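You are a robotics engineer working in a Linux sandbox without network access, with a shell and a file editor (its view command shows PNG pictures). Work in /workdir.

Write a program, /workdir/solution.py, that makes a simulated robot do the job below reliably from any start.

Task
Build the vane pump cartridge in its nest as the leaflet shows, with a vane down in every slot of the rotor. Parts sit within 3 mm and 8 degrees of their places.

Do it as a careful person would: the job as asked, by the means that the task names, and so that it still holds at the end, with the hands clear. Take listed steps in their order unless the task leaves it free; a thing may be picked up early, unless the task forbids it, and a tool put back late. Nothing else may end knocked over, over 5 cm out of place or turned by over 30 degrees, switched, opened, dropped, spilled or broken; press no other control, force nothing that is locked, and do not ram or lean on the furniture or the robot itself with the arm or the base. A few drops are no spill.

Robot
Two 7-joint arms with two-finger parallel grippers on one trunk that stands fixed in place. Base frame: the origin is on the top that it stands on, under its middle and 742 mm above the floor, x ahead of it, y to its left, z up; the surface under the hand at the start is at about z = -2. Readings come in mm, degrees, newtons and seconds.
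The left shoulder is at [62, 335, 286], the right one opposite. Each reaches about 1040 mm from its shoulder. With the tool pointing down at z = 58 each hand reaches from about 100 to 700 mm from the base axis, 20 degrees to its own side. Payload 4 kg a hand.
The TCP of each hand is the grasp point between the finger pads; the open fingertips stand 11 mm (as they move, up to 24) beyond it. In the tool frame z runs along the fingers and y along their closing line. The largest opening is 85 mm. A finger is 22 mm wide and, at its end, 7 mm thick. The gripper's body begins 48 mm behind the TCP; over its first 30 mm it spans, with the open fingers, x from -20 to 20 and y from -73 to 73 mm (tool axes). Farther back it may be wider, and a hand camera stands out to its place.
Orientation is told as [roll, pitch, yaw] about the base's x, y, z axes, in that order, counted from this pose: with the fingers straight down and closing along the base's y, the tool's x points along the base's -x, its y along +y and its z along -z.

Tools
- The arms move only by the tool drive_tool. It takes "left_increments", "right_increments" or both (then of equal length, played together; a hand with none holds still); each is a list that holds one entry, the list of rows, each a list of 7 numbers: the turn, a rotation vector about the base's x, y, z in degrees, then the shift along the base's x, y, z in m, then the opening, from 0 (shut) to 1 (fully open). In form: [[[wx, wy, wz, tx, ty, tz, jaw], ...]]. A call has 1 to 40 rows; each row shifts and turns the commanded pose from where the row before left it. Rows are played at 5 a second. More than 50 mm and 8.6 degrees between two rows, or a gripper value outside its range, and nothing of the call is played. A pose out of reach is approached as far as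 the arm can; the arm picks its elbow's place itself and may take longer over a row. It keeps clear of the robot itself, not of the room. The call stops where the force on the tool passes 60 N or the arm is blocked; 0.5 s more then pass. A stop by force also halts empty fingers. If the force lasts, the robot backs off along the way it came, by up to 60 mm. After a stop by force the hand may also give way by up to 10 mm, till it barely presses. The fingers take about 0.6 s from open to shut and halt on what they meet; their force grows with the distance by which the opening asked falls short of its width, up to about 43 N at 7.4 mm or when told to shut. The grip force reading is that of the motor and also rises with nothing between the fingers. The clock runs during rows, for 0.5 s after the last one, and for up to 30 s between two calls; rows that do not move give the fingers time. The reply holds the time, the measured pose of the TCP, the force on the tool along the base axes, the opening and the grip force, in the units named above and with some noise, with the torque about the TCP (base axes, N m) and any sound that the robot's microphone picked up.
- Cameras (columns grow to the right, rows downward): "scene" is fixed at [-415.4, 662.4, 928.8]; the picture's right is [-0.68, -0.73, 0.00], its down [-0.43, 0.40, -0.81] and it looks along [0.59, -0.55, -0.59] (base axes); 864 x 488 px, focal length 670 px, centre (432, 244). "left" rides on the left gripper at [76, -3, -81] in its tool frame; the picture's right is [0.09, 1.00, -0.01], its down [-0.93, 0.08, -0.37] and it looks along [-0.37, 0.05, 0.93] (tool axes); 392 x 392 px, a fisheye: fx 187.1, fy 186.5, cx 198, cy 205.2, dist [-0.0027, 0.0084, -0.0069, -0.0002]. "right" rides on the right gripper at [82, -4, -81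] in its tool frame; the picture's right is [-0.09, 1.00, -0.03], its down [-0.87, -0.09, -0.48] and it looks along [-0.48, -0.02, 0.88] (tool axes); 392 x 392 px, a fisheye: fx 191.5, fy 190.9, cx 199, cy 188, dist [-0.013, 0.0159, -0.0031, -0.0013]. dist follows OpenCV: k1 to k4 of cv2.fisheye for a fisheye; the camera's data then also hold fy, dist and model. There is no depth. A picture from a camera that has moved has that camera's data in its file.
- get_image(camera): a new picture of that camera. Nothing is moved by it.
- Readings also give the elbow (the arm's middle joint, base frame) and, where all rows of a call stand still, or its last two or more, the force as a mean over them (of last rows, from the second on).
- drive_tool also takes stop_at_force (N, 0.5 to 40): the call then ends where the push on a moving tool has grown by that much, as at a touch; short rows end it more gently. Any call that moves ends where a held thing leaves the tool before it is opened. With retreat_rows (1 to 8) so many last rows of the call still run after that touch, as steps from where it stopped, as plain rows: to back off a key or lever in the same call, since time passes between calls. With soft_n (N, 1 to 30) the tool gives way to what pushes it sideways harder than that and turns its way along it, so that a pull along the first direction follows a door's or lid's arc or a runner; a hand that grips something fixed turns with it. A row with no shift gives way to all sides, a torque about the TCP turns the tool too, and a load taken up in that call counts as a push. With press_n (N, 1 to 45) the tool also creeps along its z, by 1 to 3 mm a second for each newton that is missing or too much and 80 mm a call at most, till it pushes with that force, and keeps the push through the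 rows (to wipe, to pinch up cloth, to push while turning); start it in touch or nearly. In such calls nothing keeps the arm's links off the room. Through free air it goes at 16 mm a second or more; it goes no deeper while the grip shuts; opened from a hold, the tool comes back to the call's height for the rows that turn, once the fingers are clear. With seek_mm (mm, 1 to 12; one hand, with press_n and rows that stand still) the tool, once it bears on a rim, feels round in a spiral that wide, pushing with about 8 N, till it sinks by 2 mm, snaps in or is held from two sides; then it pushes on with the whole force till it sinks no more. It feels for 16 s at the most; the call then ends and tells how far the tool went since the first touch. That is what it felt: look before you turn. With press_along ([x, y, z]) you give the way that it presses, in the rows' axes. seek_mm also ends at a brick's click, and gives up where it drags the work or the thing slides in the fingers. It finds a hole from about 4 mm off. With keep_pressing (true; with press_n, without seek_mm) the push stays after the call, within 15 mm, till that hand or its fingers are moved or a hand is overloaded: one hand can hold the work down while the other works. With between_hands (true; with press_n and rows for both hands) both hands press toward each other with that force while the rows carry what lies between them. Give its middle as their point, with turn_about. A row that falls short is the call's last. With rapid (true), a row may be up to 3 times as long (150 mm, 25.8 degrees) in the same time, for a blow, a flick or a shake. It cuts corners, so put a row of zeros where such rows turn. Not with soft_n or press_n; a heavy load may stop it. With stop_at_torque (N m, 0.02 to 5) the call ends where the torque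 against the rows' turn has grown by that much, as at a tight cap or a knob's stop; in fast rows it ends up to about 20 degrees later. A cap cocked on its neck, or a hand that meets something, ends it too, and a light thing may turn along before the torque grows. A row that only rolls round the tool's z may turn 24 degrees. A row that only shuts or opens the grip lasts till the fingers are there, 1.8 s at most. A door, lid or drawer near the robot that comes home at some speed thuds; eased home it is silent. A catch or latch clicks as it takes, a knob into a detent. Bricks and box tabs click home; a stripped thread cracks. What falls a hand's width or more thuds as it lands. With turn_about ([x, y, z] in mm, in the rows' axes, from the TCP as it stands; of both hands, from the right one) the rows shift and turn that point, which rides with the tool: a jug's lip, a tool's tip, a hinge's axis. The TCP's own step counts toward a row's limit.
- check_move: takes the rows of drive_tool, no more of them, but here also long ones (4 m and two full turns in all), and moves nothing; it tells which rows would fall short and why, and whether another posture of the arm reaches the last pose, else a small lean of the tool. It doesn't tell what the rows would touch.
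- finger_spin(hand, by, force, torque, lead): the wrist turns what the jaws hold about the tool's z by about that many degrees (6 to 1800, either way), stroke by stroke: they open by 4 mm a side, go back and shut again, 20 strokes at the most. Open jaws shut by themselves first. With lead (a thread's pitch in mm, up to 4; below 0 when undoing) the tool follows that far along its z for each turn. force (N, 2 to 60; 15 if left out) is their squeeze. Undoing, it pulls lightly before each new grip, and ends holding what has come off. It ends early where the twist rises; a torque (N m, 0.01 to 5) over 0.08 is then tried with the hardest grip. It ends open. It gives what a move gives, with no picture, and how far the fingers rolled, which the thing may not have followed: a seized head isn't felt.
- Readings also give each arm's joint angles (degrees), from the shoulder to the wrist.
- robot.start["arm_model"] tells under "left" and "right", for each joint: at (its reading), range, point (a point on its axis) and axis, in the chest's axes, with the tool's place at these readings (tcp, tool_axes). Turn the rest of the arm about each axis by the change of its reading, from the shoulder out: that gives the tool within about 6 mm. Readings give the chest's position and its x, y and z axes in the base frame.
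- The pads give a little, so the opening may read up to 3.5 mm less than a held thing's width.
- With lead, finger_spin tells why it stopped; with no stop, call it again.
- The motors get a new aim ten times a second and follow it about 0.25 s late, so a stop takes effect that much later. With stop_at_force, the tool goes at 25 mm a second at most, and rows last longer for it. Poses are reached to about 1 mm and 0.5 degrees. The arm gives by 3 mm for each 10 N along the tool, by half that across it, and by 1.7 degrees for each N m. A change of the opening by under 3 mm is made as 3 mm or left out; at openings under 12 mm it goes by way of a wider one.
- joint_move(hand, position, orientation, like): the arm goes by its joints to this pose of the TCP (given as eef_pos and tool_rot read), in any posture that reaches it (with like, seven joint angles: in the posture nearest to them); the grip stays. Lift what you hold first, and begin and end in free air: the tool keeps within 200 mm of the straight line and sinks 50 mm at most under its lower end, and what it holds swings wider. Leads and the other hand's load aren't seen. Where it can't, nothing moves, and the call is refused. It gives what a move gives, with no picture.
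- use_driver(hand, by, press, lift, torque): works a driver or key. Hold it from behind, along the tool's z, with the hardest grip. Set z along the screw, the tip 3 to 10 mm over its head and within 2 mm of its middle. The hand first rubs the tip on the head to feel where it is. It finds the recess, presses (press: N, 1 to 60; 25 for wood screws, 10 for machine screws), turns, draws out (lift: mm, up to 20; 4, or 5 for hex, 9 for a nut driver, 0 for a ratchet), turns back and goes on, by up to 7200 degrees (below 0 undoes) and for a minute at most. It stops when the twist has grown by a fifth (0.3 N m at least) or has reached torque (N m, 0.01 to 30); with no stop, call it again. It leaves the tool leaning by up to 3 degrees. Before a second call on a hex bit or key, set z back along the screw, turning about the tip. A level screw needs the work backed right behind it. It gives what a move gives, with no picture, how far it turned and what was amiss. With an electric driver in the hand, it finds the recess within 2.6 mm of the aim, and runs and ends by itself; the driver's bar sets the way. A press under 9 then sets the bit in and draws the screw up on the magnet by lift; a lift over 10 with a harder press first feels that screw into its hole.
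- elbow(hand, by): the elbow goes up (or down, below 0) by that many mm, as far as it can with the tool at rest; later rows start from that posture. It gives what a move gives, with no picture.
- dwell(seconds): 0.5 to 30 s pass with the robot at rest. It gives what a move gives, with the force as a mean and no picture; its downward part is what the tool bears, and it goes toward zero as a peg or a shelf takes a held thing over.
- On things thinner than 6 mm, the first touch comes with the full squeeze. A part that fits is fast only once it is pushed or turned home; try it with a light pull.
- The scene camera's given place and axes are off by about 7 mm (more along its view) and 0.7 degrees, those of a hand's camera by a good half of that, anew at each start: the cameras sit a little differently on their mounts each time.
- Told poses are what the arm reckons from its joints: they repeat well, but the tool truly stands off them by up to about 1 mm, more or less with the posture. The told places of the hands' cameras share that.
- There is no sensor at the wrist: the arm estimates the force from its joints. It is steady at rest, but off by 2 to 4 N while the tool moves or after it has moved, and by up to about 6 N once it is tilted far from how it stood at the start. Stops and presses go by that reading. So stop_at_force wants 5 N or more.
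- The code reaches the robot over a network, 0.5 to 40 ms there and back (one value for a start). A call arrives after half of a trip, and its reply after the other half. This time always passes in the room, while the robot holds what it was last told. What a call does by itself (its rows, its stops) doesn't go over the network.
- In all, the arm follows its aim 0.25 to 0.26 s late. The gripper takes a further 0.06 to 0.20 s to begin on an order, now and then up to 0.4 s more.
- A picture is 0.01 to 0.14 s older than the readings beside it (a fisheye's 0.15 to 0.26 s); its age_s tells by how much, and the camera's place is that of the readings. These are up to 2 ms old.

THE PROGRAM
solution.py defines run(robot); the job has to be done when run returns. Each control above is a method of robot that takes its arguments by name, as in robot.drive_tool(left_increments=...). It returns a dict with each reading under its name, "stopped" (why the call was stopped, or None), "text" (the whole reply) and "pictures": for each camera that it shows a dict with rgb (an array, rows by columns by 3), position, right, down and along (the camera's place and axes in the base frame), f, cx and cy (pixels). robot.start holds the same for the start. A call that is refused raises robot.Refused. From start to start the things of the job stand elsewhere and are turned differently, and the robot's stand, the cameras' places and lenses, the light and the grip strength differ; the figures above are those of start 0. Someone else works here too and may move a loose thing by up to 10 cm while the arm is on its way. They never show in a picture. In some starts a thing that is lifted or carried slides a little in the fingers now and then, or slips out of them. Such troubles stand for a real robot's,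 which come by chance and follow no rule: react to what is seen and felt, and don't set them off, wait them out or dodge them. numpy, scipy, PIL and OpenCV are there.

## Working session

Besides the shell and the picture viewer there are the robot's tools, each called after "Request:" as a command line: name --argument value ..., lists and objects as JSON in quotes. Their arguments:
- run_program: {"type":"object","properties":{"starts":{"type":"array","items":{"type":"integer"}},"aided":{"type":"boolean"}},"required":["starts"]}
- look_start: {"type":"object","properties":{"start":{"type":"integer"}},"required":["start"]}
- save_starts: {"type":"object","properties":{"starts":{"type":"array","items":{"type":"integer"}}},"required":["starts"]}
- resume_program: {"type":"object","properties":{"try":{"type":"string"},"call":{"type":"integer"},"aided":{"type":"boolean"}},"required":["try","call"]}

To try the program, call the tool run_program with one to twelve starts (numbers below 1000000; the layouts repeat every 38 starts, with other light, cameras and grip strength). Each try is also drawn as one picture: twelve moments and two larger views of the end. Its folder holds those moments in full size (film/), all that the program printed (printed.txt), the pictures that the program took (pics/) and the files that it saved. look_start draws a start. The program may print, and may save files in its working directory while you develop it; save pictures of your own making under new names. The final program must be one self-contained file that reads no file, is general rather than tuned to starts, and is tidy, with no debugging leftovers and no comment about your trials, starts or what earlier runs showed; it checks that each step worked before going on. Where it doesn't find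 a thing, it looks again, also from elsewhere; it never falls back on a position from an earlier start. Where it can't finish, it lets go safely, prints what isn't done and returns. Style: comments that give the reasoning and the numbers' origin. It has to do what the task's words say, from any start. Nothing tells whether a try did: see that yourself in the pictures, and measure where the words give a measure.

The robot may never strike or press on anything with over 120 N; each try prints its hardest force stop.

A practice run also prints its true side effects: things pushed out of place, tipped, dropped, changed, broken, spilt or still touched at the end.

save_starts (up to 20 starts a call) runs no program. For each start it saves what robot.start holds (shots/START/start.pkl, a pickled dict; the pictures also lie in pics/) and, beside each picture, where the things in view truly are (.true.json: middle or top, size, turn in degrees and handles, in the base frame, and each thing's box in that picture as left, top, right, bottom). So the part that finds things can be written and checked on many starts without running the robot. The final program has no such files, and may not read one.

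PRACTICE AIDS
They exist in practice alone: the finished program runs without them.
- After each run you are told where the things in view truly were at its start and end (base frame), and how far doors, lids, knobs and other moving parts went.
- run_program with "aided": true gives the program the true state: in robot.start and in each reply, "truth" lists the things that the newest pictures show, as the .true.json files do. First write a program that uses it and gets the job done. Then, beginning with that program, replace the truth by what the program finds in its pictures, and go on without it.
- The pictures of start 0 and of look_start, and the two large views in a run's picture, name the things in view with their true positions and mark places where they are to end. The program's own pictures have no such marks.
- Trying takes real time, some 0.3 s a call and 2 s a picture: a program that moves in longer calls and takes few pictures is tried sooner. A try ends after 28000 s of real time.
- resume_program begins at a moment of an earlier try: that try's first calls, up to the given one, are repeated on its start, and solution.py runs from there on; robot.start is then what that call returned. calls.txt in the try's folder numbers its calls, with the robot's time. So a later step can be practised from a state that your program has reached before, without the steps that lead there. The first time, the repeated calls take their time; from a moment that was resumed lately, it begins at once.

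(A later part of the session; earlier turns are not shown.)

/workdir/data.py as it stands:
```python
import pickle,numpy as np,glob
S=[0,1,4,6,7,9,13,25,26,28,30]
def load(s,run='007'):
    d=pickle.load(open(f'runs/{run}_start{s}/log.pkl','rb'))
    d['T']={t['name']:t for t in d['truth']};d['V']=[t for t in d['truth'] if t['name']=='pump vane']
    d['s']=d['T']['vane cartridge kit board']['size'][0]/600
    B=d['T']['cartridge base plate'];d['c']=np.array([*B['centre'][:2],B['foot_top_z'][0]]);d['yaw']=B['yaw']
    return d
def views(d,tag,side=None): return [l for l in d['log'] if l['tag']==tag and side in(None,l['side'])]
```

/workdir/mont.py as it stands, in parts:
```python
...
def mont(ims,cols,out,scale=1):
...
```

```bash
cd /workdir && cat dev.py ev.py inhand.py extract.py rp.py plan.py mont.py; ls runs | tail -20
```

```text
import glob,sys
from data import *;from mont import *
for f in sorted(glob.glob('/workdir/src/p*.py')): exec(compile(open(f).read(),f,'exec'))
class FakeArm: pass
def mkviews(d):
    arms={}
    for l in d['log']:
        k=l['side']
        if k not in arms:
            a=arms[k]=FakeArm();a.side=k
            st=d['start'];Rr=Rotation.from_euler('xyz',st[k+'_tool_rot'],degrees=True).as_matrix()@np.diag([-1.,1,-1])
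            a.told_mount=inverse(pose(st[k+'_eef_pos'],Rr))@camera_pose(st['pictures'][k]);a.mount=a.told_mount.copy()
        arms[k].opening=l['open'];l['v']=View(l['pic'],arms[k])
    d['arms']=arms
    return d
def V(d,tag,side=None): return [l['v'] for l in views(d,tag,side)]
def overlay(view,items,zoom=4,half=None,mind=True,size=None):
    px=[]
    for e,T in items:
        i,p,n=visible_samples(view,e,T,mind);px.append(p)
    allp=np.concatenate([view.project(apply(T,e.points)) for e,T in items])
    c=(allp.min(0)+allp.max(0))/2;h=half or (np.ptp(allp,axis=0).max()/2+8)
    if size: zoom=size/(2*h)
    n=int(2*h*zoom);M=np.array([[zoom,0,-(c[0]-h)*zoom],[0,zoom,-(c[1]-h)*zoom]])
    im=np.clip(cv2.warpAffine(view.rgb,M,(n,n),flags=cv2.INTER_CUBIC),0,255).astype(np.uint8)
    for p,col in zip(px,[(255,0,0),(0,255,0),(255,0,255),(0,255,255)]*9):
        for q in p: cv2.circle(im,tuple(np.round((M[:,:2]@q+M[:,2])*16).astype(int)),16,col,-1,cv2.LINE_AA,4)
    return im

def calibrated(s):
    d=mkviews(load(s))
    for k,a in d['arms'].items():
        a.mount,a.nest,a.scale=pickle.load(open('/workdir/cal2.pkl','rb'))[(s,k)]
    return d
def crop(view,point,half=24,zoom=3):
    c=view.project(np.asarray(point,float));n=2*half*zoom
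    M=np.array([[zoom,0,-(c[0]-half)*zoom],[0,zoom,-(c[1]-half)*zoom]],float)
    return np.clip(cv2.warpAffine(view.rgb,M,(n,n),flags=cv2.INTER_CUBIC),0,255).astype(np.uint8)
def label(im,t):
    im=np.ascontiguousarray(im);cv2.putText(im,str(t),(2,11),0,.38,(255,0,0));return im
np.set_printoptions(suppress=True,linewidth=200,precision=2)
def _unconv(x):
    if isinstance(x,list): return [_unconv(y) for y in x]
    if isinstance(x,dict) and 'isview' in x:
        a=FakeArm();a.told_mount=x['told_mount'];a.mount=x['mount'];a.opening=x['opening'];a.side=x['side'];T=x['told']
        return View(dict(rgb=x['rgb'],f=x['focal'][0],fy=x['focal'][1],cx=x['centre'][0],cy=x['centre'][1],dist=x['dist'],model='fisheye',position=T[:3,3],right=T[:3,0],down=T[:3,1],along=T[:3,2]),a)
    return x
def kept(runs,tag):
    for r in runs.split(','):
        for f in sorted(glob.glob(f'/workdir/runs/{r}*/keep.pkl')):
            for k in pickle.load(open(f,'rb')):
                if k['tag']==tag: yield {a:_unconv(b) for a,b in k.items()}
def nearest_truth(k,name,p):
    T=[t for t in k['truth'] if t['name']==name]
    return min(T,key=lambda t:length(np.subtract(t['centre'],p))) if T else None
LAST=[]
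def note(*a): LAST[:]=a
def keep(*a,**k): pass
def show(T): return np.r_[T[:3,3],turn_vector(T[:3,:3])]
"""short report of runs: python ev.py 013"""
import sys,glob,pickle,re,numpy as np
for f in sorted(glob.glob(f'runs/{sys.argv[1]}_start*'),key=lambda f:int(f.split('start')[1])):
    try: t=open(f+'/notes.txt').read();d=pickle.load(open(f+'/rec.pkl','rb'))
    except Exception as e: print(f,e);continue
    L=t.split('\n')
    print('==',f,len(d['log']),'calls','wiggles',sum('    w' in l for l in L),L[-2])
    for i,(n,k,r) in enumerate(d['log']):
        if r.get('stopped') or r.get('refused'): print('   [%d] stop:'%(i+1),r.get('stopped') or r.get('refused'))
        for l in r.get('text','').split('\n'):
            if re.search('sound|heard|thud|short',l): print('   [%d]'%(i+1),l[:150])
    for l in L:
        if re.search('SETBACK|Error|EVENT',l): print('  ',l[:170])
from dev import *
for f in sorted(glob.glob(f'runs/{sys.argv[1]}_start*')):
    d=pickle.load(open(f+'/rec.pkl','rb'));last=d['start'];o=[];seen={};moved=[]
    for i,(n,k,r) in enumerate(d['log']):
        if n!='get_image':
            if 'left_eef_pos' in r: last=r
            continue
        side=k['camera']
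        if side=='scene': continue
        T=pose(last[side+'_eef_pos'],Rotation.from_euler('xyz',last[side+'_tool_rot'],degrees=True).as_matrix()@DOWN)
        for t in r['truth']:
            if 'centre' not in t or 'tilt' not in t: continue
            p=apply(inverse(T),t['centre'])
            if length(p-(0,0,25))<18 and last[side+'_gripper_force']>10: o.append('%d:%s(%.0f %.0f %.0f t%d)'%(i+1,t['name'][-4:],*p,t['tilt']))
            elif t['name'] in('slotted rotor','cam ring','top port plate','cartridge base plate','vane cartridge leaflet'):
                q=seen.get(t['name']);seen[t['name']]=t['centre']
                if q and length(np.subtract(q,t['centre']))>4 and abs(q[2]-t['centre'][2])<13: moved.append((i+1,t['name'],q,t['centre']))
    print(f[5:],' '.join(o).replace(':vane',''),'MOVED',moved)
"""python extract.py 013 : replay each try with its own solution.py, store keep() records in keep.pkl"""
import sys,glob,pickle,numpy as np
from rp import *
def conv(x,log):
    if isinstance(x,list): return [conv(y,log) for y in x]
    if type(x).__name__=='View':
        return dict(isview=1,rgb=x.rgb.astype(np.uint8),focal=x.focal,centre=x.centre,dist=x.dist,told=x.told,opening=x.opening,told_mount=x.arm.told_mount,mount=x.arm.mount,side=x.arm.side)
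    if type(x).__name__=='Part': return x.name
    return x
for f in sorted(glob.glob(f'runs/{sys.argv[1]}_start*')):
    g={};exec(compile(open(f+'/solution.py').read(),'sol','exec'),g)
    R=g['_REC']=Replay(f)
    def hook(views,nest,scale,*a,_f=g['spot_vanes'],g=g,**k):
        if len(views)>4: g['keep']('survey',views=views,nest=nest,scale=scale,alltruth=[t for n,_,r in g['_REC'].log[-2*len(views)-4:] if n=='get_image' for t in r.get('truth',[])])
        return _f(views,nest,scale,*a,**k)
    if sys.argv[1]<'014': g['spot_vanes']=hook
    try: g['_run'](R)
    except BaseException as e: print(f,repr(e))
    out=[]
    for k in g['_KEEP']:
        k={a:conv(b,R.log) for a,b in k.items()}
        k['truth']=next((r.get('truth') for n,_,r in R.all[:k['call']][::-1] if n=='get_image'),None);k['run']=f[5:].replace('_start','/');out.append(k)
    pickle.dump(out,open(f+'/keep.pkl','wb'))
"""replay helpers: run a solution file against a recorded try"""
import pickle,numpy as np,glob,sys
class Diverged(BaseException): pass
class Replay:
    class Refused(Exception): pass
    def __init__(s,folder,strict=False):
        d=pickle.load(open(folder+'/rec.pkl','rb'));s.start=d['start'];s.all=d['log'];s.log=[];s.strict=strict
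    def __getattr__(s,name):
        def call(**kw):
            if len(s.log)>=len(s.all): raise Diverged('end')
            n,k,r=s.all[len(s.log)]
            if n!=name: raise Diverged(f'call {len(s.log)} {n} vs {name}')
            s.log.append((n,k,r))
            if 'refused' in r: raise s.Refused(r['refused'])
            return r
        return call
def pics(folder):
    d=pickle.load(open(folder+'/rec.pkl','rb'))
    return [(i+1,k['camera'],r['pictures'][k['camera']]) for i,(n,k,r) in enumerate(d['log']) if n=='get_image']
from dev import *
import json,time
def things(s):
    T={}
    for c in ('scene','left','right'):
        for t in json.load(open(f'shots/{s}/pics/000_{c}.true.json'))['things']: T[t['name'],tuple(t['centre'])]=t
    if s in S: T={(t['name'],tuple(t['centre'])):t for t in load(s)['truth']}
    return list(T.values())
class R: pass
def mkbench(s):
    r=R();r.start=pickle.load(open(f'shots/{s}/start.pkl','rb'));b=Bench(r);T=things(s)
    B=[t for t in T if t['name']=='cartridge base plate'][0];b.scale=sc=B['size'][2]/56
    b.nest=flat_pose([*B['centre'][:2],B['foot_top_z'][0]],B['yaw'])
    b.arms=[a for a in b.arms if length(b.nest[:2,3]-a.shoulder[:2])<788];b.arm=b.arms[-1]
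    for p,n in zip(PARTS,('slotted rotor','cam ring','top port plate')):
        for t in T:
            if t['name']==n: b.lying[p]=flat_pose(np.subtract(t['centre'],(0,0,12*sc)),t['yaw'])
    V_=[flat_pose(t['centre'],t['yaw']) for t in T if t['name']=='pump vane']
    if len(V_)<4: V_=[b.nest@flat_pose(np.array([x,y,12])*sc,90) for x,y in RACK_SLOTS]
    return b,V_
if __name__=='__main__':
  for s in eval(sys.argv[1]):
    b,V_=mkbench(s);o=[];t0=time.time()
    def d(g,place): return '%s%d/%d,%d'%(g.arm.side[0],LAST[7]+.1,g.arm.slack(place@inverse(g.held)),g.arm.slack(b.nest@g.seat@inverse(g.held)))+(' r%.1f'%LAST[3] if LAST[3]<3 else '')
    for p in PARTS:
        if p in b.lying:
            if p is COVER: b.surveys=1
            try: o.append(d(part_grip(b,p,b.lying[p]),b.lying[p]))
            except Setback: o.append('FAIL')
            if p is not COVER: del b.lying[p]
    b.vanes=V_;fails=[];ws=[];rooms=[];leans=[]
    for i,v in enumerate(V_):
        for k in range(8):
            try: g=vane_grip(b,v,[k]);ws.append(min(g.arm.slack(v@inverse(g.held)),g.arm.slack(b.nest@g.seat@inverse(g.held))));rooms.append(LAST[3]);leans.append(LAST[7])
            except Setback: fails.append((i,k))
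    print(s,o,'vanes: slack %d room %.1f leans'%(min(ws),min(rooms)),np.bincount(np.round(np.array(leans)/10).astype(int)),fails,'%.0f'%(time.time()-t0))
import sys,cv2,numpy as np
def mont(ims,cols,out,scale=1):
    ims=[cv2.resize(i,None,fx=scale,fy=scale,interpolation=cv2.INTER_CUBIC) if scale!=1 else i for i in ims]
    h=max(i.shape[0] for i in ims);w=max(i.shape[1] for i in ims)
    rows=-(-len(ims)//cols);M=np.zeros((rows*h,cols*w,3),np.uint8)
    for k,i in enumerate(ims):
        if i.ndim==2:i=np.dstack([i]*3)
        M[k//cols*h:k//cols*h+i.shape[0],k%cols*w:k%cols*w+i.shape[1]]=i
    cv2.imwrite(out,M[...,::-1])
013_start45
013_start47
013_start51
013_start63
013_start64
013_start66
014_start90
014_start91
015_start100
015_start106
015_start108
015_start77
015_start82
015_start87
015_start88
015_start89
015_start91
015_start92
015_start93
015_start96
```

```bash
cd /workdir && ls runs/015_start93 runs/015_start93/film; sed -n 170,190p runs/015_start93/calls.txt | cut -c1-200; grep -n '' runs/015_start93/notes.txt | awk -F'[][]' '$2>=160 && $2<=190' | cut -c1-220; cat > t_c.py <<'E'
from dev import *
import sys
d=pickle.load(open(f'runs/{sys.argv[1]}/rec.pkl','rb'))
for i in range(int(sys.argv[2])-1,int(sys.argv[3])):
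    n,k,r=d['log'][i]
    side='left' if 'left_increments' in k or k.get('hand')=='left' or k.get('camera')=='left' else 'right'
    if n=='get_image': print(i+1,n,side);continue
    if 'refused' in r: print(i+1,n,r);continue
    rows=k.get(side+'_increments')
    print(i+1,n[:5],side[0],len(rows[0]) if rows else '',np.array(r[side+'_eef_pos']),np.array(r[side+'_tool_rot']),'el',np.array(r[side+'_elbow']).round(),'J',np.array(r[side+'_joint angles']).round(),'F',np.array(r[side+'_wrist_force']).round(),'o',r[side+'_opening'],r['stopped'] or '')
E
python t_c.py 015_start93 175 190
```

```text
runs/015_start93:
calls.txt
film
film.png
notes.txt
pics
printed.txt
rec.pkl
solution.py

runs/015_start93/film:
00_0s.png
01_31s.png
02_72s.png
03_92s.png
04_121s.png
05_152s.png
06_213s.png
07_270s.png
08_360s.png
09_447s.png
10_641s.png
11_739s.png
170 219.1 s drive_tool
171 219.8 s drive_tool
172 220.7 s drive_tool
173 221.8 s drive_tool
174 223.7 s drive_tool
175 223.7 s get_image
176 225.9 s drive_tool
177 226.0 s get_image
178 228.1 s drive_tool
179 228.1 s get_image
180 230.0 s drive_tool
181 230.0 s get_image
182 233.3 s drive_tool
183 234.8 s drive_tool
184 235.9 s drive_tool
185 236.8 s drive_tool
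186 236.8 s get_image
187 241.8 s drive_tool
188 242.6 s drive_tool
189 244.4 s elbow
190 246.8 s drive_tool
69:[163] rotor [ 1.03 -0.54  0.    0.    0.    0.43] slot 112.5
70:[166]   h 24.3 [ 0.05 -0.19  0.47] [-0.1 -1.3 -0.1]
71:[167]   h 22.3 [-0.09 -0.1  -0.27] [-1.1 -1.9  1.7]
72:[168]   h 20.3 [ 0.01  0.08 -0.05] [-0.3 -1.8 -0.7]
73:[169]   h 18.3 [ 0.02  0.08 -0.15] [ 0.  -1.2 -1.3]
74:[170]   h 16.3 [-0.25  0.07  0.11] [ 0.6 -2.2 -0.5]
75:[171]   h 14.3 [-0.44 -0.02  0.18] [ 0.2 -1.3  0.6]
76:[175] slots [-1.23  0.24  0.35 -1.27 -1.33 -1.26 -1.08 -1.32]
77:[175] grip left room 5.64 open 18 lean 10.0 [-4.19  0.   28.02]
78:[181] vane [(0.37, [-0.4, -0.6, -1.3, -1.7, 1.1, 0.1])]
79:[181] grip left room 5.64 open 18 lean 10.0 [-4.19  0.   28.02]
80:[184] picked 2.3 2.42 [ 0.4   0.27 -0.02] [-0.3 -0.4  2. ]
81:[187] SETBACK the left arm was stopped: stopped in row 20 (left hand): the arm was blocked; the commanded pose is now the measured one
82:[189] elbow [440.  229.9 435. ] 53.17 [0. 0. 0.]
175 get_image left
176 drive l 8 [694.5  84.2  95.7] [  0.2   9.8 178.8] el [384. 213. 528.] J [ 21.  55.  -4.  59.   8.  57. -26.] F [-1. -1. -0.] o 85.2 
177 get_image left
178 drive l 8 [696.6 194.   60.3] [  0.    9.9 178.8] el [393. 275. 538.] J [ 10.  53.  -5.  70.   8.  47. -17.] F [ 0. -1.  1.] o 85.2 
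179 get_image left
180 drive l 7 [750.5 137.8  60. ] [  0.1   9.9 178.8] el [422. 238. 480.] J [ 15.  63.  -4.  49.   7.  59. -19.] F [-0. -0. -0.] o 85.2 
181 get_image left
182 drive l 7 [747.4 138.6  71.9] [  0.1   9.9 178.8] el [418. 240. 489.] J [ 15.  61.  -4.  50.   7.  60. -19.] F [-0. -2. -1.] o 17.9 
183 drive l 5 [751.2 139.   50.1] [  0.    9.9 178.8] el [424. 238. 475.] J [ 15.  63.  -4.  49.   7.  58. -19.] F [-0. -1.  0.] o 17.9 
184 drive l 1 [751.5 138.1  50.5] [  0.1  10.  179.1] el [424. 237. 475.] J [ 15.  63.  -4.  49.   7.  58. -19.] F [-0. -0.  2.] o 2.3 
185 drive l 2 [751.4 138.1  50.6] [  0.1   9.9 179.1] el [424. 237. 475.] J [ 15.  63.  -4.  49.   7.  58. -19.] F [  9.  -3. -13.] o 2.3 
186 get_image left
187 drive l 20 [691.   94.6  54.5] [ 4.8  8.9 73.2] el [454. 272. 420.] J [  9.  72. -30.  34.  19.  82.  83.] F [-1. -0.  1.] o 9.6 stopped in row 20 (left hand): the arm was blocked; the commanded pose is now the measured one
188 drive l 1 [691.   94.6  54.5] [ 4.8  8.9 73.2] el [454. 272. 421.] J [  9.  72. -30.  34.  19.  82.  83.] F [-1. -0.  0.] o 9.6 
189 elbow l  [691.   94.6  54.5] [ 4.8  8.9 73.1] el [440. 230. 435.] J [16. 69. -3. 35. -6. 81. 92.] F [-1. -1.  1.] o 9.6 
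190 drive l 9 [599.   96.8 101.3] [  0.    0.  102.8] el [342. 190. 565.] J [28. 48.  8. 72. -7. 61. 59.] F [ 0. -2.  0.] o 85.2 
```

```bash
cd /workdir && python - <<'E'
from dev import *
d=pickle.load(open('runs/015_start93/rec.pkl','rb'))
for i in (184,185,187):
    n,k,r=d['log'][i-1];print(i,np.array(k['left_increments'][0]).round(4));print(r['text'][:900])
for i in (181,186,191):
    n,k,r=d['log'][i-1]
    print(i,n)
    for t in r['truth']: print('  ',t['name'],t.get('centre'),t.get('yaw'),t.get('tilt'))
mont([d['log'][i-1][2]['pictures']['left']['rgb'] for i in (179,181,186,191)],2,'v/a.png',1.5)
E
cat runs/015_start93/printed.txt | head -30
```

```text
184 [[0. 0. 0. 0. 0. 0. 0.]]
time: 235.9
left_eef_pos: [751.5, 138.1, 50.5]
left_tool_rot: [0.1, 10.0, 179.1]
left_wrist_force: [-0.3, -0.4, 2.0]
left_mean force: [-0.54, -0.64, 1.58]
left_moment: [-0.06, -0.15, 0.3]
left_opening: 2.3
left_gripper_force: 83.7
left_joint angles: [15.1, 63.3, -4.0, 49.2, 7.3, 58.0, -19.1]
left_elbow: [424.2, 237.0, 475.0]
right_eef_pos: [380.5, -420.5, 360.4]
right_tool_rot: [0.0, -0.1, 165.2]
right_wrist_force: [-1.4, 0.9, -0.8]
right_mean force: [-1.21, 0.96, -0.69]
right_moment: [-0.14, -0.22, 0.09]
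right_opening: 85.2
right_gripper_force: 0.1
right_joint angles: [-8.0, 2.7, 8.5, 93.9, -0.4, 83.5, 1.7]
right_elbow: [80.1, -337.9, 706.0]
left joints allow a turn about the tool's z of: [210.0, -180.0]
chest position: [0.0, 0.1, 285.8]
chest axes: [[1.0, 0.0, 0.0], [0.0, 1.0, 0.0], [0.0, 0.0, 1.0]]
185 [[0.   0.   0.   0.   0.   0.01 0.  ]
 [0.   0.   0.   0.   0.   0.01 0.  ]]
time: 236.8
left_eef_pos: [751.4, 138.1, 50.6]
left_tool_rot: [0.1, 9.9, 179.1]
left_wrist_force: [8.7, -3.3, -13.0]
left_moment: [-0.1, -0.47, 0.31]
left_opening: 2.3
left_gripper_force: 83.8
left_joint angles: [15.1, 63.3, -4.0, 49.2, 7.3, 58.1, -19.1]
left_elbow: [424.2, 237.0, 475.0]
right_eef_pos: [380.6, -420.5, 360.3]
right_tool_rot: [0.0, -0.1, 165.2]
right_wrist_force: [-1.1, 0.9, -0.8]
right_moment: [-0.16, -0.17, 0.07]
right_opening: 85.2
right_gripper_force: 0.0
right_joint angles: [-8.0, 2.7, 8.5, 93.9, -0.4, 83.5, 1.7]
right_elbow: [80.1, -337.9, 706.0]
left joints allow a turn about the tool's z of: [210.0, -180.0]
chest position: [0.1, 0.1, 285.8]
chest axes: [[1.0, 0.0, -0.0003], [0.0, 1.0, -0.0001], [0.0003, 0.0001, 1.0]]
187 [[ 0.    0.    0.    0.    0.    0.03  0.  ]
 [ 0.    0.    0.    0.    0.    0.03  0.  ]
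 [ 0.   -0.   -7.12 -0.   -0.    0.    0.  ]
 [ 0.   -0.   -7.12 -0.   -0.    0.    0.  ]
 [ 0.   -0.   -7.12 -0.   -0.    0.    0.  ]
 [ 0.   -0.   -7.12 -0.   -0.    0.    0.  ]
 [ 0.    0.   -7.12 -0.   -0.    0.    0.  ]
 [-0.   -0.   -7.12 -0.   -0.    0.    0.  ]
 [ 0.   -0.   -7.12 -0.   -0.    0.    0.  ]
 [-0.    0.   -7.12 -0.   -0.    0.    0.  ]
 [ 0.   -0.   -7.12 -0.   -0.    0.    0.  ]
 [-0.   -0.   -7.12 -0.   -0.    0.    0.  ]
 [ 0.   -0.   -7.12 -0.   -0.    0.    0.  ]
 [ 0.   -0.   -7.12 -0.   -0.    0.    0.  ]
 [-0.   -0.   -7.12 -0.   -0.    0.    0.  ]
 [ 0.   -0.   -7.12 -0.   -0.    0.    0.  ]
 [-0.   -0.   -7.12 -0.   -0.    0.    0.  ]
 [ 0.    0.    0.    0.    0.   -0.    0.  ]
 [ 0.    0.    0.    0.    0.    0.    0.  ]
 [ 0.    0.    0.    0.    0.    0.    0.  ]]
time: 241.8
left_eef_pos: [691.0, 94.6, 54.5]
left_tool_rot: [4.8, 8.9, 73.2]
left_wrist_force: [-0.6, -0.2, 0.6]
left_mean force: [4.5, 14.49, -12.51]
left_moment: [0.04, -0.13, -0.13]
left_opening: 9.6
left_gripper_force: 89.6
left_joint angles: [9.3, 71.8, -29.5, 34.1, 19.0, 81.8, 83.2]
left_elbow: [454.2, 271.9, 420.0]
right_eef_pos: [380.6, -420.6, 360.2]
right_tool_rot: [0.0, -0.1, 165.2]
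right_wrist_force: [-1.0, 1.2, -1.0]
right_mean force: [-1.23, 0.97, -0.71]
right_moment: [-0.19, -0.16, 0.08]
right_opening: 85.2
right_gripper_force: 0.0
right_joint angles: [-8.0, 2.7, 8.5, 94.0, -0.4, 83.5, 1.7]
right_elbow: [80.1, -337.9, 706.0]
left joints allow a turn about the tool's z of: [100.0, -270.0]
chest position: [0.0, 0.1, 285.8]
chest axes: [[1.0, -0.0001, 0.0], [0.0001, 1.0, 0.0], [0.0, 0.0, 1.0]]
stops so far: 1
stopped in row 20 (left hand): the arm was blocked; the commanded 
181 get_image
   slotted rotor [685.0, 30.0, 37.0] -86.0 0
   cam ring [685.0, 30.0, 37.0] -86.0 0
   pump vane [751.0, 138.0, 22.0] -179.0 0
   pump vane [748.0, 180.0, 22.0] 4.0 0
   pump vane [698.0, 137.0, 22.0] 155.0 0
   pump vane [673.0, 174.0, 22.0] 4.0 0
   pump vane [670.0, 216.0, 22.0] -176.0 0
   top port plate [613.0, -97.0, 22.0] -140.0 0
   vane cartridge kit board [726.0, 33.0, 10.0] 94.0 0
   cartridge base plate [685.0, 30.0, 37.0] 94.0 0
   46 mm guide ring [238.0, -526.0, 167.0] 94.0 0
   grey tray [435.0, -617.0, 182.0] 38.0 0
   42 mm wiper ring [244.0, -606.0, 164.0] 94.0 0
   36 mm rod seal [251.0, -686.0, 164.0] 94.0 180
   vane cartridge leaflet [394.0, -147.0, 133.0] 104.0 0
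186 get_image
   slotted rotor [685.0, 30.0, 37.0] -86.0 0
   cam ring [685.0, 30.0, 37.0] -86.0 0
   pump vane [751.0, 138.0, 22.0] 180.0 0
   pump vane [748.0, 180.0, 22.0] 4.0 0
   pump vane [698.0, 137.0, 22.0] 155.0 0
   pump vane [673.0, 174.0, 22.0] 4.0 0
   top port plate [613.0, -97.0, 22.0] -140.0 0
   vane cartridge kit board [726.0, 33.0, 10.0] 94.0 0
   cartridge base plate [685.0, 30.0, 37.0] 94.0 0
   46 mm guide ring [238.0, -526.0, 167.0] 94.0 0
   grey tray [435.0, -617.0, 182.0] 38.0 0
   42 mm wiper ring [244.0, -606.0, 164.0] 94.0 0
   36 mm rod seal [251.0, -686.0, 164.0] 94.0 180
   vane cartridge leaflet [394.0, -147.0, 133.0] 104.0 0
191 get_image
   slotted rotor [635.0, -15.0, 37.0] -79.0 0
   cam ring [635.0, -15.0, 37.0] -79.0 0
   pump vane [690.0, 100.0, 22.0] -170.0 3
   pump vane [682.0, 141.0, 22.0] 11.0 0
   pump vane [624.0, -22.0, 37.0] -147.0 0
   pump vane [622.0, -12.0, 37.0] -12.0 0
   pump vane [640.0, 104.0, 12.0] 161.0 90
   pump vane [608.0, 127.0, 22.0] 10.0 0
   pump vane [601.0, 169.0, 22.0] -170.0 0
   pump vane [579.0, 238.0, 12.0] -163.0 90
   top port plate [580.0, -147.0, 22.0] -134.0 0
   cartridge base plate [635.0, -15.0, 37.0] 101.0 0
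   vane cartridge kit board [677.0, -7.0, 10.0] 101.0 0
   46 mm guide ring [238.0, -526.0, 167.0] 94.0 0
   grey tray [435.0, -617.0, 182.0] 38.0 0
   42 mm wiper ring [244.0, -606.0, 164.0] 94.0 0
Setback: the left arm was stopped: stopped in row 20 (left hand): the arm was blocked; the commanded pose is now the measured one.
Setback: no arm reaches it.
Setback: no arm reaches it.
Setback: no arm reaches it.
Setback: no arm reaches it.
Setback: no arm reaches it.
Setback: the left arm was stopped: stopped in row 4 (left hand): the held thing left the tool; the commanded pose is now the measured one.
Setback: the left arm was stopped: stopped in row 4 (left hand): the held thing left the tool; the commanded pose is now the measured one.
Not done: the top port plate.
```

View /workdir/v/a.png

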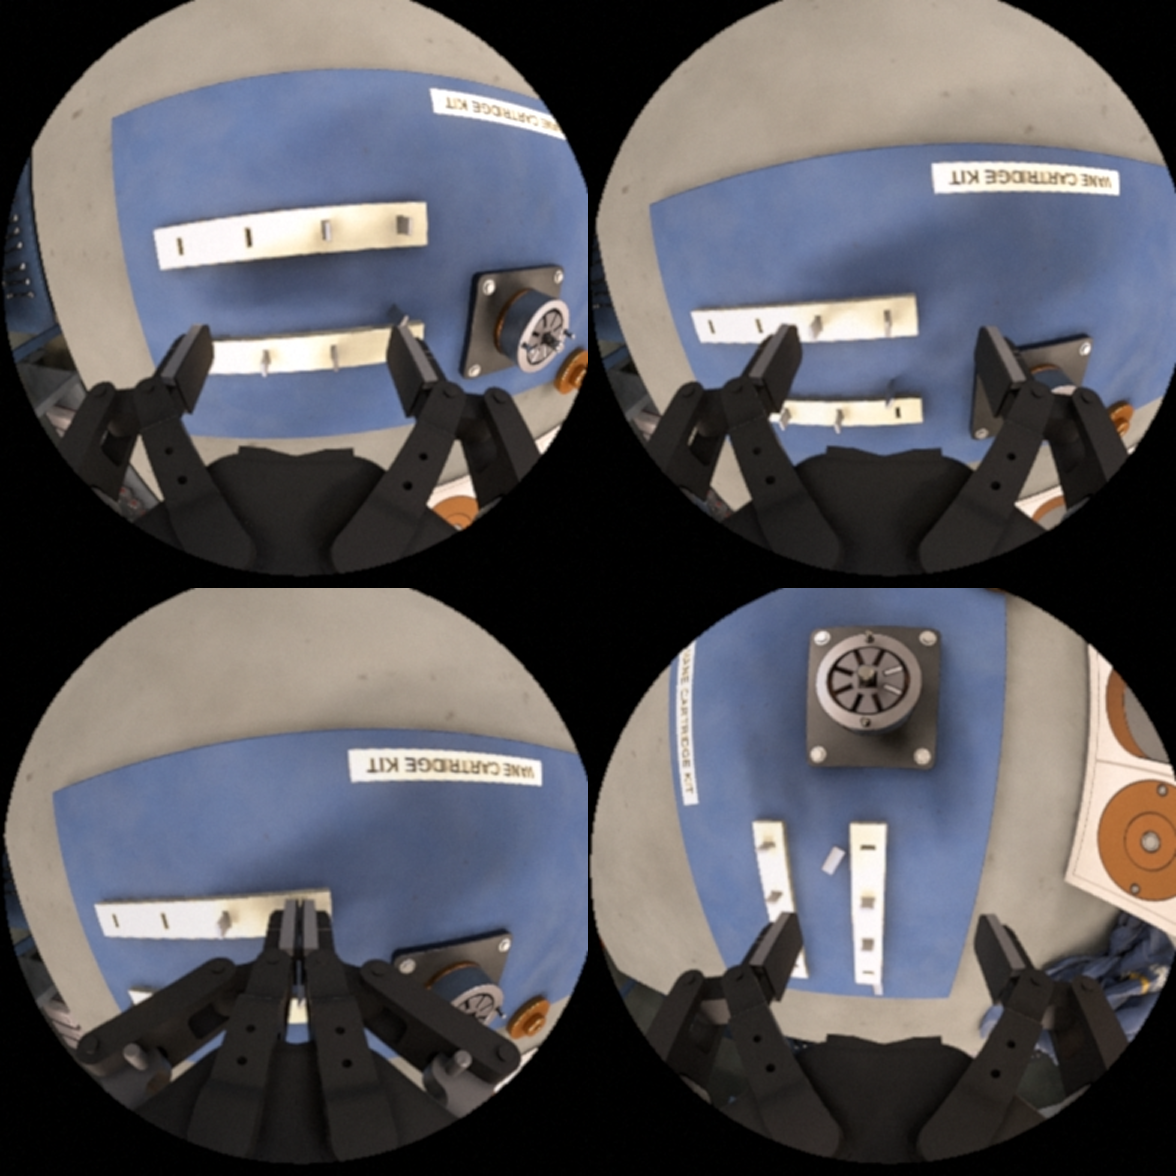

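```bash
cd /workdir
grep -l check_move *.py runs/*/solution.py | head; python t_c.py 015_start100 122 130; python - <<'E'
from dev import *
d=pickle.load(open('runs/015_start100/rec.pkl','rb'))
for i,(n,k,r) in enumerate(d['log']):
    for l in r.get('text','').split('\n'):
        if 'meet' in l: print(i+1,l[:400])
print({k:[(j['range']) for j in v] if k=='joints' else '' for k,v in d['start']['arm_model']['left'].items()})
print(d['start'].keys())
E
python t_c.py 015_start100 304 312; grep -n calibrated runs/015_start100/notes.txt
```

```text
e2.py
runs/005_start0/solution.py
122 drive r 9 [ 319.3 -334.    65.5] [   0.     0.  -136.6] el [ 223. -383.  670.] J [-16.  24. -19. 139.  24.  20.  20.] F [ 1.  1. -0.] o 85.1 
123 get_image right
124 drive r 18 [ 380.2 -420.   359.8] [ -0.1  -0.1 164.5] el [  76. -350.  706.] J [-38.   4. -23.  93.   1.  83.  -1.] F [ 0. -1. -1.] o 85.1 
125 joint r  [ 380.4 -419.9  360.3] [  0.   -0.1 165.1] el [  78. -342.  706.] J [-18.   3.  -3.  94.   0.  83.   1.] F [-0. -1. -0.] o 85.1 
126 drive l 33 [ 202.4 -257.5  360. ] [ -0.3  -0.3 176. ] el [171.  35. 565.] J [ 70.  49. -28.  24.  22. 109. -78.] F [ 1.  1. -0.] o 85.1 
127 drive l 17 [268.8 -78.8 101. ] [  0.2  -0.1 175.9] el [248. 156. 620.] J [ 44.  38. -28. 100.  23.  48. -79.] F [ 0.  0. -0.] o 85.1 
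128 get_image left
129 drive l 9 [ 288.4 -191.6   62.8] [  0.2   0.  150.2] el [284.  77. 537.] J [ 50.  54. -32.  77.  31.  58. -58.] F [-1. -0.  1.] o 85.1 
130 get_image left
126 left hand out of reach, approached as far as the arm can: row 22 (row 22: the arm would meet the other arm; short by 19.0 mm and 1.0 degrees)
307 left hand out of reach, approached as far as the arm can: row 2 (row 2: the arm would meet the robot's body; short by 25.0 mm and 0.0 degrees)
314 left hand out of reach, approached as far as the arm can: row 4 (row 4: the arm would meet the robot's body; short by 8.0 mm and 0.0 degrees)
316 left hand out of reach, approached as far as the arm can: row 2 (row 2: the arm would meet the robot's body; short by 25.0 mm and 0.0 degrees)
325 left hand out of reach, approached as far as the arm can: row 2 (row 2: the arm would meet the robot's body; short by 11.0 mm and 0.0 degrees)
332 left hand out of reach, approached as far as the arm can: row 4 (row 4: the arm would meet the robot's body; short by 9.0 mm and 0.0 degrees)
334 left hand out of reach, approached as far as the arm can: row 2 (row 2: the arm would meet the robot's body; short by 25.0 mm and 0.0 degrees)
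343 left hand out of reach, approached as far as the arm can: row 2 (row 2: the arm would meet the robot's body; short by 20.0 mm and 0.0 degrees)
352 left hand out of reach, approached as far as the arm can: row 2 (row 2: the arm would meet the robot's body; short by 18.0 mm and 0.0 degrees)
359 left hand out of reach, approached as far as the arm can: row 4 (row 4: the arm would meet the robot's body; short by 11.0 mm and 0.0 degrees)
361 left hand out of reach, approached as far as the arm can: row 2 (row 2: the arm would meet the robot's body; short by 25.0 mm and 0.0 degrees)
370 left hand out of reach, approached as far as the arm can: row 2 (row 2: the arm would meet the robot's body; short by 9.0 mm and 0.0 degrees)
{'at': '', 'range': '', 'point': '', 'axis': '', 'slides': '', 'tcp': '', 'tool_axes': ''}
dict_keys(['stopped', 'text', 'time', 'left_eef_pos', 'left_tool_rot', 'left_wrist_force', 'left_moment', 'left_opening', 'left_gripper_force', 'left_joint angles', 'left_elbow', 'right_eef_pos', 'right_tool_rot', 'right_wrist_force', 'right_moment', 'right_opening', 'right_gripper_force', 'right_joint angles', 'right_elbow', 'chest position', 'chest axes', 'truth', 'pictures', 'arm_model'])
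304 get_image left
305 drive l 7 [ 126.  -220.1   65.9] [  0.2   0.1 169.7] el [157.  30. 565.] J [ 73.  49. -18.  81.  17.  52. -86.] F [ 1.  0. -0.] o 84.8 
306 get_image left
307 drive l 7 [ 126.  -220.    65.9] [  0.2   0.1 169.7] el [157.  30. 565.] J [ 73.  49. -18.  81.  17.  52. -86.] F [ 1.  0. -0.] o 84.8 
308 drive l 10 [ 305.4 -121.5  101.6] [   0.1    0.1 -160.4] el [225. 112. 606.] J [ 54.  41. -12.  89.  10.  51. -89.] F [-0.  1. -1.] o 84.8 
309 get_image left
310 drive l 9 [134.2 -87.2  66.6] [  0.    0.  169.5] el [163. 103. 625.] J [ 67.  37. -19. 109.  18.  37. -86.] F [0. 0. 0.] o 84.8 
311 get_image left
312 drive l 7 [ 132.8 -160.7   66.4] [  0.    0.  169.6] el [166.  63. 594.] J [ 69.  43. -19.  94.  18.  46. -86.] F [-1.  3. -1.] o 84.8 
2:[14] calibrated left 0.84 0.99 [356.43 -26.03  10.97] -91.28 102.02
3:[26] calibrated right 0.88 0.98 [356.95 -25.75  10.65] -91.32 102.02
```

```bash
cd /workdir && grep -v '   h \|  w ' runs/015_start100/notes.txt | awk -F'[][]' '$2>=110' | cut -c1-330; cat e2.py | head -40; head -c 2500 runs/005_start0/printed.txt
```

```text
[123] vanes [(0.33, [216, -101]), (0.3, [152, 18]), (0.29, [124, -101]), (0.29, [250, 0]), (0.27, [111, -1]), (0.25, [156, -83]), (0.24, [250, -82]), (0.22, [206, 0]), (0.15, [64, -160]), (0.14, [100, -10]), (0.12, [82, -157]), (0.11, [100, -72]), (0.09, [270, -75]), (0.06, [249, -91])]
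[123] grip left room 5.64 open 18 lean 0.0 [-3.5   0.   29.15]
[126] SETBACK the left arm was stopped: out of reach
[128] slots [-1.94 -1.57 -1.66 -1.65 -1.55 -1.65 -1.5  -1.71]
[128] grip left room 5.64 open 18 lean 0.0 [ 3.5   0.   29.15]
[134] vane [(0.32, [-0.7, -0.3, -0.2, -0.6, 4.2, -5.2])]
[134] grip left room 5.64 open 18 lean 0.0 [ 3.5   0.   29.15]
[137] picked 2.6 2.65 [ 0.15 -0.89 -0.13] [ 0.8 -0.3  1.1]
[141] rotor [-0.04  1.01  0.    0.    0.    0.74] slot -22.5
[151] slots [-1.78 -0.37 -1.47  0.46 -1.71 -1.72 -1.46 -1.35]
[151] grip left room 5.64 open 18 lean 0.0 [-3.5   0.   29.15]
[157] vane [(0.35, [0.4, -0.5, 0.3, -1.3, 1.4, -1.1])]
[157] grip left room 5.64 open 18 lean 0.0 [-3.5   0.   29.15]
[160] picked 2.6 2.65 [ 0.72 -0.46 -0.43] [-0.1 -0.4  0.6]
[164] rotor [0.01 0.68 0.   0.   0.   0.66] slot 22.5
[175] slots [ 0.48 -1.56 -1.38  0.54 -1.55 -1.72 -1.96 -1.81]
[175] grip left room 5.64 open 18 lean 0.0 [-3.5   0.   29.15]
[178] elbow [227.  -17.1 456. ] 51.07 [ 0.47 -0.63 -0.4 ]
[182] vane [(0.25, [0.7, -0.6, 0.3, -0.1, -1.5, 1.4])]
[182] grip left room 5.64 open 18 lean 0.0 [-3.5   0.   29.15]
[185] picked 2.6 2.65 [ 0.32 -0.59  0.07] [ 0.9 -1.6  1.3]
[189] rotor [0.05 0.69 0.   0.   0.   0.95] slot 67.5
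[201] slots [ 0.46  0.47 -1.53  0.4  -1.7  -1.35 -1.64 -1.46]
[201] grip left room 5.52 open 24 lean 0.0 [-3.5   0.   29.15]
[207] vane [(0.28, [0.7, -1.2, -0.2, -4.1, -0.9, 2.2])]
[207] grip left room 5.64 open 18 lean 0.0 [-3.5   0.   29.15]
[210] picked 2.6 2.65 [ 0.72 -0.57 -0.23] [ 0. -1.  1.]
[214] rotor [-0.04  0.87  0.    0.    0.    1.24] slot 112.5
[226] slots [ 0.51  0.45  0.44  0.45 -1.63 -1.43 -1.49 -1.66]
[226] grip left room 5.52 open 24 lean 0.0 [-3.5   0.   29.15]
[232] vane [(0.22, [1.6, -2.1, 0.9, -8.1, -9.1, 0.8])]
[232] grip left room 5.64 open 18 lean 0.0 [ 3.5   0.   29.15]
[235] picked 2.6 2.65 [ 0.35 -0.24 -0.73] [ 0.5 -0.5  0.6]
[239] rotor [0.17 0.88 0.   0.   0.   0.44] slot 22.5
[250] slots [ 0.51  0.55  0.52  0.51  0.46 -1.69 -2.11 -1.85]
[250] grip left room 5.64 open 18 lean 0.0 [-3.5   0.   29.15]
[256] vane [(0.27, [-0.1, -0.4, -0.3, -1.0, 0.9, -0.7]), (0.02, [11.8, -4.8, 0.6, -4.6, -2.0, -92.1])]
[256] grip left room 5.64 open 18 lean 0.0 [ 3.5   0.   29.15]
[259] picked 2.6 2.65 [ 0.17 -0.41 -0.33] [1.1 0.4 1.6]
[263] rotor [-0.27  0.67  0.    0.    0.   -0.58] slot 67.5
[275] slots [ 0.49  0.42  0.39  0.35  0.44  0.48 -1.54 -1.56]
[275] grip left room 5.52 open 24 lean 0.0 [-3.5   0.   29.15]
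[281] vane [(0.26, [0.7, 2.4, 0.8, 14.8, -1.9, -1.4]), (0.08, [10.1, 2.7, 3.1, 18.2, -5.3, 34.7])]
[281] grip left room 5.64 open 18 lean 0.0 [ 3.5   0.   29.15]
[284] picked 2.6 2.65 [ 0.61  0.1  -0.03] [ 0.2 -0.9  0.8]
[288] rotor [ 0.03  0.68  0.    0.    0.   -1.1 ] slot 112.5
[300] slots [ 0.54  0.57  0.56  0.5   0.5   0.49  0.54 -1.67]
[307] SETBACK the left arm was stopped: out of reach
[309] slots [ 0.54  0.57  0.57  0.52  0.37  0.47  0.52 -1.62]
[316] SETBACK the left arm was stopped: out of reach
[318] slots [ 0.49  0.54  0.58  0.56  0.54  0.5   0.52 -1.63]
[325] SETBACK the left arm was stopped: out of reach
[327] slots [ 0.52  0.55  0.58  0.5   0.48  0.5   0.57 -1.59]
[334] SETBACK the left arm was stopped: out of reach
[336] slots [ 0.51  0.54  0.61  0.51  0.43  0.48  0.51 -1.72]
[343] SETBACK the left arm was stopped: out of reach
[345] slots [ 0.5   0.56  0.58  0.54  0.52  0.5   0.54 -1.77]
[352] SETBACK the left arm was stopped: out of reach
[354] slots [ 0.52  0.53  0.58  0.54  0.37  0.53  0.55 -1.6 ]
[361] SETBACK the left arm was stopped: out of reach
[363] slots [ 0.51  0.54  0.59  0.5   0.49  0.51  0.52 -1.75]
[370] SETBACK the left arm was stopped: out of reach
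[372] slots [ 0.53  0.53  0.57  0.51  0.49  0.5   0.53 -1.59]
def run(robot):
    st=robot.start
    L=Arm(robot,'left',st);Rr=Arm(robot,'right',st)
    t0=time.time()
    def show(a,r,tag=''):
        s=a.side
        print(tag,'t',r['time'],round(time.time()-t0),'cmd',np.round(a.p,2),'err',np.round(np.array(r[s+'_eef_pos'])-a.p,2),r[s+'_tool_rot'],'F',r[s+'_wrist_force'],r['stopped'])
    L.go([400,200,380]);Rr.go([400,-350,380])
    r=robot.check_move(left_increments=[[[0,0,-180,0,0,0,1],[0,0,0,.5,0,0,1]]]);print({k:v for k,v in r.items() if k not in('truth',)})
    r=robot.check_move(left_increments=[[[0,0,180,0,0,0,1],[0,0,0,-.1,-.2,-.3,1]]]);print({k:v for k,v in r.items() if k not in('truth',)})
    r=robot.check_move(left_increments=[[[0,0,270,0,0,0,1],[0,0,0,0,-.55,0,1]]]);print({k:v for k,v in r.items() if k not in('truth',)})
    r=robot.joint_move(hand='left',position=[400,200,380],orientation=[0,0,180],like=[21,20,0,80,0,80,-30]);print(r['text'])
    L.R=rpy(0,0,180)
    r=robot.joint_move(hand='right',position=[400,-350,380],orientation=[0,0,180],like=[0,20,0,80,0,80,0]);print(r['right_joint angles'],r['right_elbow'])
    Rr.R=rpy(0,0,180)
    r=L.go([230,60,100],hold=2);show(L,r);print(r['left_joint angles'],r['left_elbow'])
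    for y in (112,180,247,180):
        r=L.go(R=rpy(0,0,y),hold=2);show(L,r);print(r['left_joint angles'],r['left_elbow'])
    for i in range(3): r=L.go();show(L,r,'still')
    for d in ([.2,0,0],[-.2,0,0],[0,.2,0],[0,-.2,0],[0,0,.2],[0,0,-.2]):
        for i in range(6):
            r=L.go(L.p+d);show(L,r,'step')
    r=L.go([230,60,50],jaw=0,hold=3);show(L,r)
    for z in np.arange(36,28,-.5):
        r=L.go([230,60,z]);show(L,r,'down')
        if r['left_wrist_force'][2]>12:break
    r=L.go([230,60,50]);show(L,r)
    r=L.go([230,60,25],v=1,stop_at_force=6);show(L,r);print(r['text'][:300])
    r=L.go();show(L,r)
    r=L.go(L.p+[0,0,50]);show(L,r)
{'stopped': None, 'text': 'left hand would fall short: row 1, 2 (row 1: joint 6, 7 at its end (1 is at the shoulder); short by 1.0 mm and 102.0 degrees; no clear posture reaches the last pose from here)', 'left hand would fall short': 'row 1, 2 (row 1: joint 6, 7 at its end (1 is at the shoulder); short by 1.0 mm and 102.0 degrees; no clear posture reaches the last pose from here)', 'pictures': {}}
{'stopped': None, 'text': 'every row is in reach', 'every row is in reach': '', 'pictures': {}}
{'stopped': None, 'text': 'left hand would fall short: row 2 (row 2: joint 6 at its end (1 is at the shoulder); short by 170.0 mm and 0.0 degrees; no clear posture reaches the last pose from here)', 'left hand would fall short': 'row 2 (row 2: joint 6 at its end (1 is at the shoulder); short by 170.0 mm and 0.0 degrees; no clear posture reaches the last pose from here)', 'pictures': {}}
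time: 13.0
left_eef_pos: [400.1, 200.4, 380.6]
left_tool_rot: [0.1, 0.0, 179.8]
left_wrist_force: [0.3, -0.9, 0.5]
left_moment: [0.15, 0.13, -0.11]
left_opening: 85.2
left_gripper_force: 0.2
left_joint angles: [12.2, 7.2, -9.8, 85.4, 1.2, 87.5, -21.7]
left_elbow: [111.0, 324.1, 703.1]
right_eef_pos: [400.1, -350.8, 380.0]
right_tool_rot: [0.0, 0.0, 0.0]
right_wrist_force: [2.2, 0.3, 0.0]
right_moment: [0.05, 0.28, 0.07]
right_opening: 85.2
right_gripper_force: 0.0
right_joint angles: [67.4, 8.3, 82.8, 90.9, -8.2, 88.0, -164.3]
right_elbow: [96.2, -271.9, 701.0]
chest position: [0.0, -0.1, 285.8]
chest axes: [[1.0, 0.0, 0.0], [0.0, 1.0, 0.0], [0.0, 0.0, 1.0]]
[-9.6, 3.9, -6.3, 89.1, 0.3, 87.2, 3.3] [87.0, -339.9, 705.9]
 t 24.8 14 cmd [230.  60. 100.] err [-0.2 -0.4 -0.1] [0.1, 0.0, 179.7] F [0.1, 0.9, -0.3] None
[43.9, 22.8, -17.5, 126.4, 12.5, 32.3, -70.5] [179.8, 221.8, 673.9]
 t 27.6 16 cmd [230.  60. 100.] err [-0.3 -0.8  0.2] [-0.2, 0.1, 111.8] F [0.8, 0.4, 1.5] None
[30.7, 26.1, -35.6, 126.0, 26.8, 35.1, -17.6] [219.9, 243.1, 665.2]
 t 30.3 18 cmd [230.  60. 100.] err [-0.3 -0.8 -0.2] [0.2, 0.0, 179.9] F [-0.1, 0.7, 0.1] None
[44.0, 22.8, -17.3, 126.4, 12.3, 32.2, -70.4] [180.1, 221.9, 674.0]
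 t 33.0 19 cmd [230.  60. 100.] err [-0.1 -0.6 -0.1] [0.1, -0.1, -113.1] F [-1.0, -0.8, 1.5] None
[59.4, 21.4, 2.3, 127.1, -1.7, 31.4, -122.8] [143.0, 200.1, 677.0]
 t 35.8 21 cmd [230.  60. 100.] err [ 0.  -0.9  0.2] [0.1, 0.1, -179.9] F [-0.7, 0.3, 0.0] None
[44.0, 22.8, -17.5, 126.4, 12.6, 32.2, -71.0] [179.9, 221.9, 675.0]
still t 36.5 21 cmd [230.  60. 100.] err [ 0.  -0.9  0.3] [0.1, 0
```

```bash
cd /workdir && python ev.py 014; python ev.py 015 | grep -v 'short\|out of reach' | cut -c1-200; python t_c.py 015_start91 229 236; ls runs/015_start106 runs/015_start106/pics | head -20; cat runs/015_start106/printed.txt; tail -3 runs/015_start106/calls.txt
```

```text
== runs/014_start90 424 calls wiggles 13 cpu 29
   [324] stop: stopped in row 2 (left hand): the held thing left the tool; the commanded pose is now the measured one
   [324] SETBACK the left arm was stopped: stopped in row 2 (left hand): the held thing left the tool; the commanded pose is now the measured one
== runs/014_start91 168 calls wiggles 0 cpu 12
   ValueError: max() iterable argument is empty
runs/015_start77 [Errno 2] No such file or directory: 'runs/015_start77/notes.txt'
runs/015_start82 [Errno 2] No such file or directory: 'runs/015_start82/notes.txt'
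runs/015_start87 [Errno 2] No such file or directory: 'runs/015_start87/notes.txt'
runs/015_start88 [Errno 2] No such file or directory: 'runs/015_start88/notes.txt'
runs/015_start89 [Errno 2] No such file or directory: 'runs/015_start89/notes.txt'
== runs/015_start91 844 calls wiggles 0 cpu 267
   [40] stop: stopped in row 9 (right hand): the held thing left the tool; the commanded pose is now the measured one
   [83] stop: stopped in row 7 (right hand): the force on the tool changed by as much as was asked; the commanded pose now lies on the row's line, as far along as the tool got
   [120] stop: stopped in row 7 (right hand): the force on the tool changed by as much as was asked; the commanded pose now lies on the row's line, as far along as the tool got
   [234] stop: stopped in row 9 (left hand): the held thing left the tool; the commanded pose is now the measured one
   [40] SETBACK the right arm was stopped: stopped in row 9 (right hand): the held thing left the tool; the commanded pose is now the measured one
   [234] SETBACK the left arm was stopped: stopped in row 9 (left hand): the held thing left the tool; the commanded pose is now the measured one
   [243] SETBACK no vane stands there
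   [380] SETBACK no vane stands there
   [444] SETBACK the fingers did not close on it
   [507] SETBACK the fingers did not close on it
   [575] SETBACK no vane stands there
   [643] SETBACK no vane stands there
   [716] SETBACK the fingers did not close on it
   [778] SETBACK no loose vane is to be seen
   [840] SETBACK no loose vane is to be seen
== runs/015_start92 348 calls wiggles 1 cpu 178
   [61] stop: stopped in row 7 (right hand): the force on the tool changed by as much as was asked; the commanded pose now lies on the row's line, as far along as the tool got
   [97] stop: stopped in row 7 (right hand): the force on the tool changed by as much as was asked; the commanded pose now lies on the row's line, as far along as the tool got
   [340] stop: stopped in row 7 (left hand): the force on the tool changed by as much as was asked; the commanded pose now lies on the row's line, as far along as the tool got
== runs/015_start93 419 calls wiggles 0 cpu 176
   [187] stop: stopped in row 20 (left hand): the arm was blocked; the commanded pose is now the measured one
   [219] stop: stopped in row 4 (left hand): the held thing left the tool; the commanded pose is now the measured one
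   [358] stop: stopped in row 4 (left hand): the held thing left the tool; the commanded pose is now the measured one
   [187] SETBACK the left arm was stopped: stopped in row 20 (left hand): the arm was blocked; the commanded pose is now the measured one
   [191] SETBACK no arm reaches it
   [193] SETBACK no arm reaches it
   [195] SETBACK no arm reaches it
   [197] SETBACK no arm reaches it
   [199] SETBACK no arm reaches it
   [219] SETBACK the left arm was stopped: stopped in row 4 (left hand): the held thing left the tool; the commanded pose is now the measured one
   [358] SETBACK the left arm was stopped: stopped in row 4 (left hand): the held thing left the tool; the commanded pose is now the measured one
== runs/015_start96 371 calls wiggles 1 cpu 175
   [83] stop: stopped in row 7 (right hand): the force on the tool changed by as much as was asked; the commanded pose now lies on the row's line, as far along as the tool got
   [119] stop: stopped in row 7 (right hand): the force on the tool changed by as much as was asked; the commanded pose now lies on the row's line, as far along as the tool got
   [363] stop: stopped in row 7 (left hand): the force on the tool changed by as much as was asked; the commanded pose now lies on the row's line, as far along as the tool got
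   [40] SETBACK the fingers did not close on it
== runs/015_start100 374 calls wiggles 0 cpu 189
   [62] stop: stopped in row 7 (right hand): the force on the tool changed by as much as was asked; the commanded pose now lies on the row's line, as far along as the tool got
   [99] stop: stopped in row 7 (right hand): the force on the tool changed by as much as was asked; the commanded pose now lies on the row's line, as far along as the tool got
runs/015_start106 [Errno 2] No such file or directory: 'runs/015_start106/notes.txt'
runs/015_start108 [Errno 2] No such file or directory: 'runs/015_start108/notes.txt'
229 drive l 7 [ 375.7 -235.5   69.8] [  0.1   0.  178.3] el [270.  35. 500.] J [ 56.  60. -13.  54.  12.  67. -66.] F [1. 1. 2.] o 18.0 
230 drive l 5 [ 375.7 -235.1   47.3] [  0.    0.  178.3] el [273.  30. 491.] J [ 56.  61. -13.  56.  12.  64. -66.] F [ 1. -0.  1.] o 18.0 
231 drive l 1 [ 375.7 -235.2   48.6] [  0.    0.  178.3] el [272.  30. 491.] J [ 56.  61. -13.  56.  12.  65. -66.] F [0. 0. 1.] o 2.4 
232 drive l 2 [ 375.7 -235.2   62.3] [  0.1   0.  178.3] el [270.  33. 497.] J [ 56.  60. -13.  55.  12.  66. -65.] F [1. 1. 1.] o 2.4 
233 get_image left
234 drive l 11 [314.  -31.9 115.4] [   0.4    0.1 -159.2] el [208. 168. 645.] J [ 49.  32.  -8. 104.   6.  45. -81.] F [1. 0. 0.] o 0.0 stopped in row 9 (left hand): the held thing left the tool; the commanded pose is now the measured one
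235 drive l 1 [314.2 -31.9 115.6] [   0.4    0.1 -159.1] el [208. 168. 645.] J [ 49.  32.  -8. 104.   6.  45. -81.] F [ 1.  1. -1.] o 0.0 
236 drive l 6 [334.3 -89.9 113.3] [   0.1    0.1 -159.1] el [223. 130. 618.] J [ 52.  38.  -8.  91.   6.  51. -83.] F [-0.  1.  1.] o 85.2 
runs/015_start106:
calls.txt
film
film.png
pics
printed.txt
solution.py

runs/015_start106/pics:
000_left.json
000_left.png
000_right.json
000_right.png
000_scene.json
000_scene.png
009_left.json
009_left.png
011_left.json
011_left.png
013_left.json
Setback: the left arm was stopped: stopped in row 5 (left hand): the held thing left the tool; the commanded pose is now the measured one.
Setback: no vane stands there.
Setback: the left arm was stopped: stopped in row 7 (left hand): the held thing left the tool; the commanded pose is now the measured one.
Setback: no vane stands there.
226 302.5 s get_image
227 305.1 s drive_tool
228 305.1 s get_image
```

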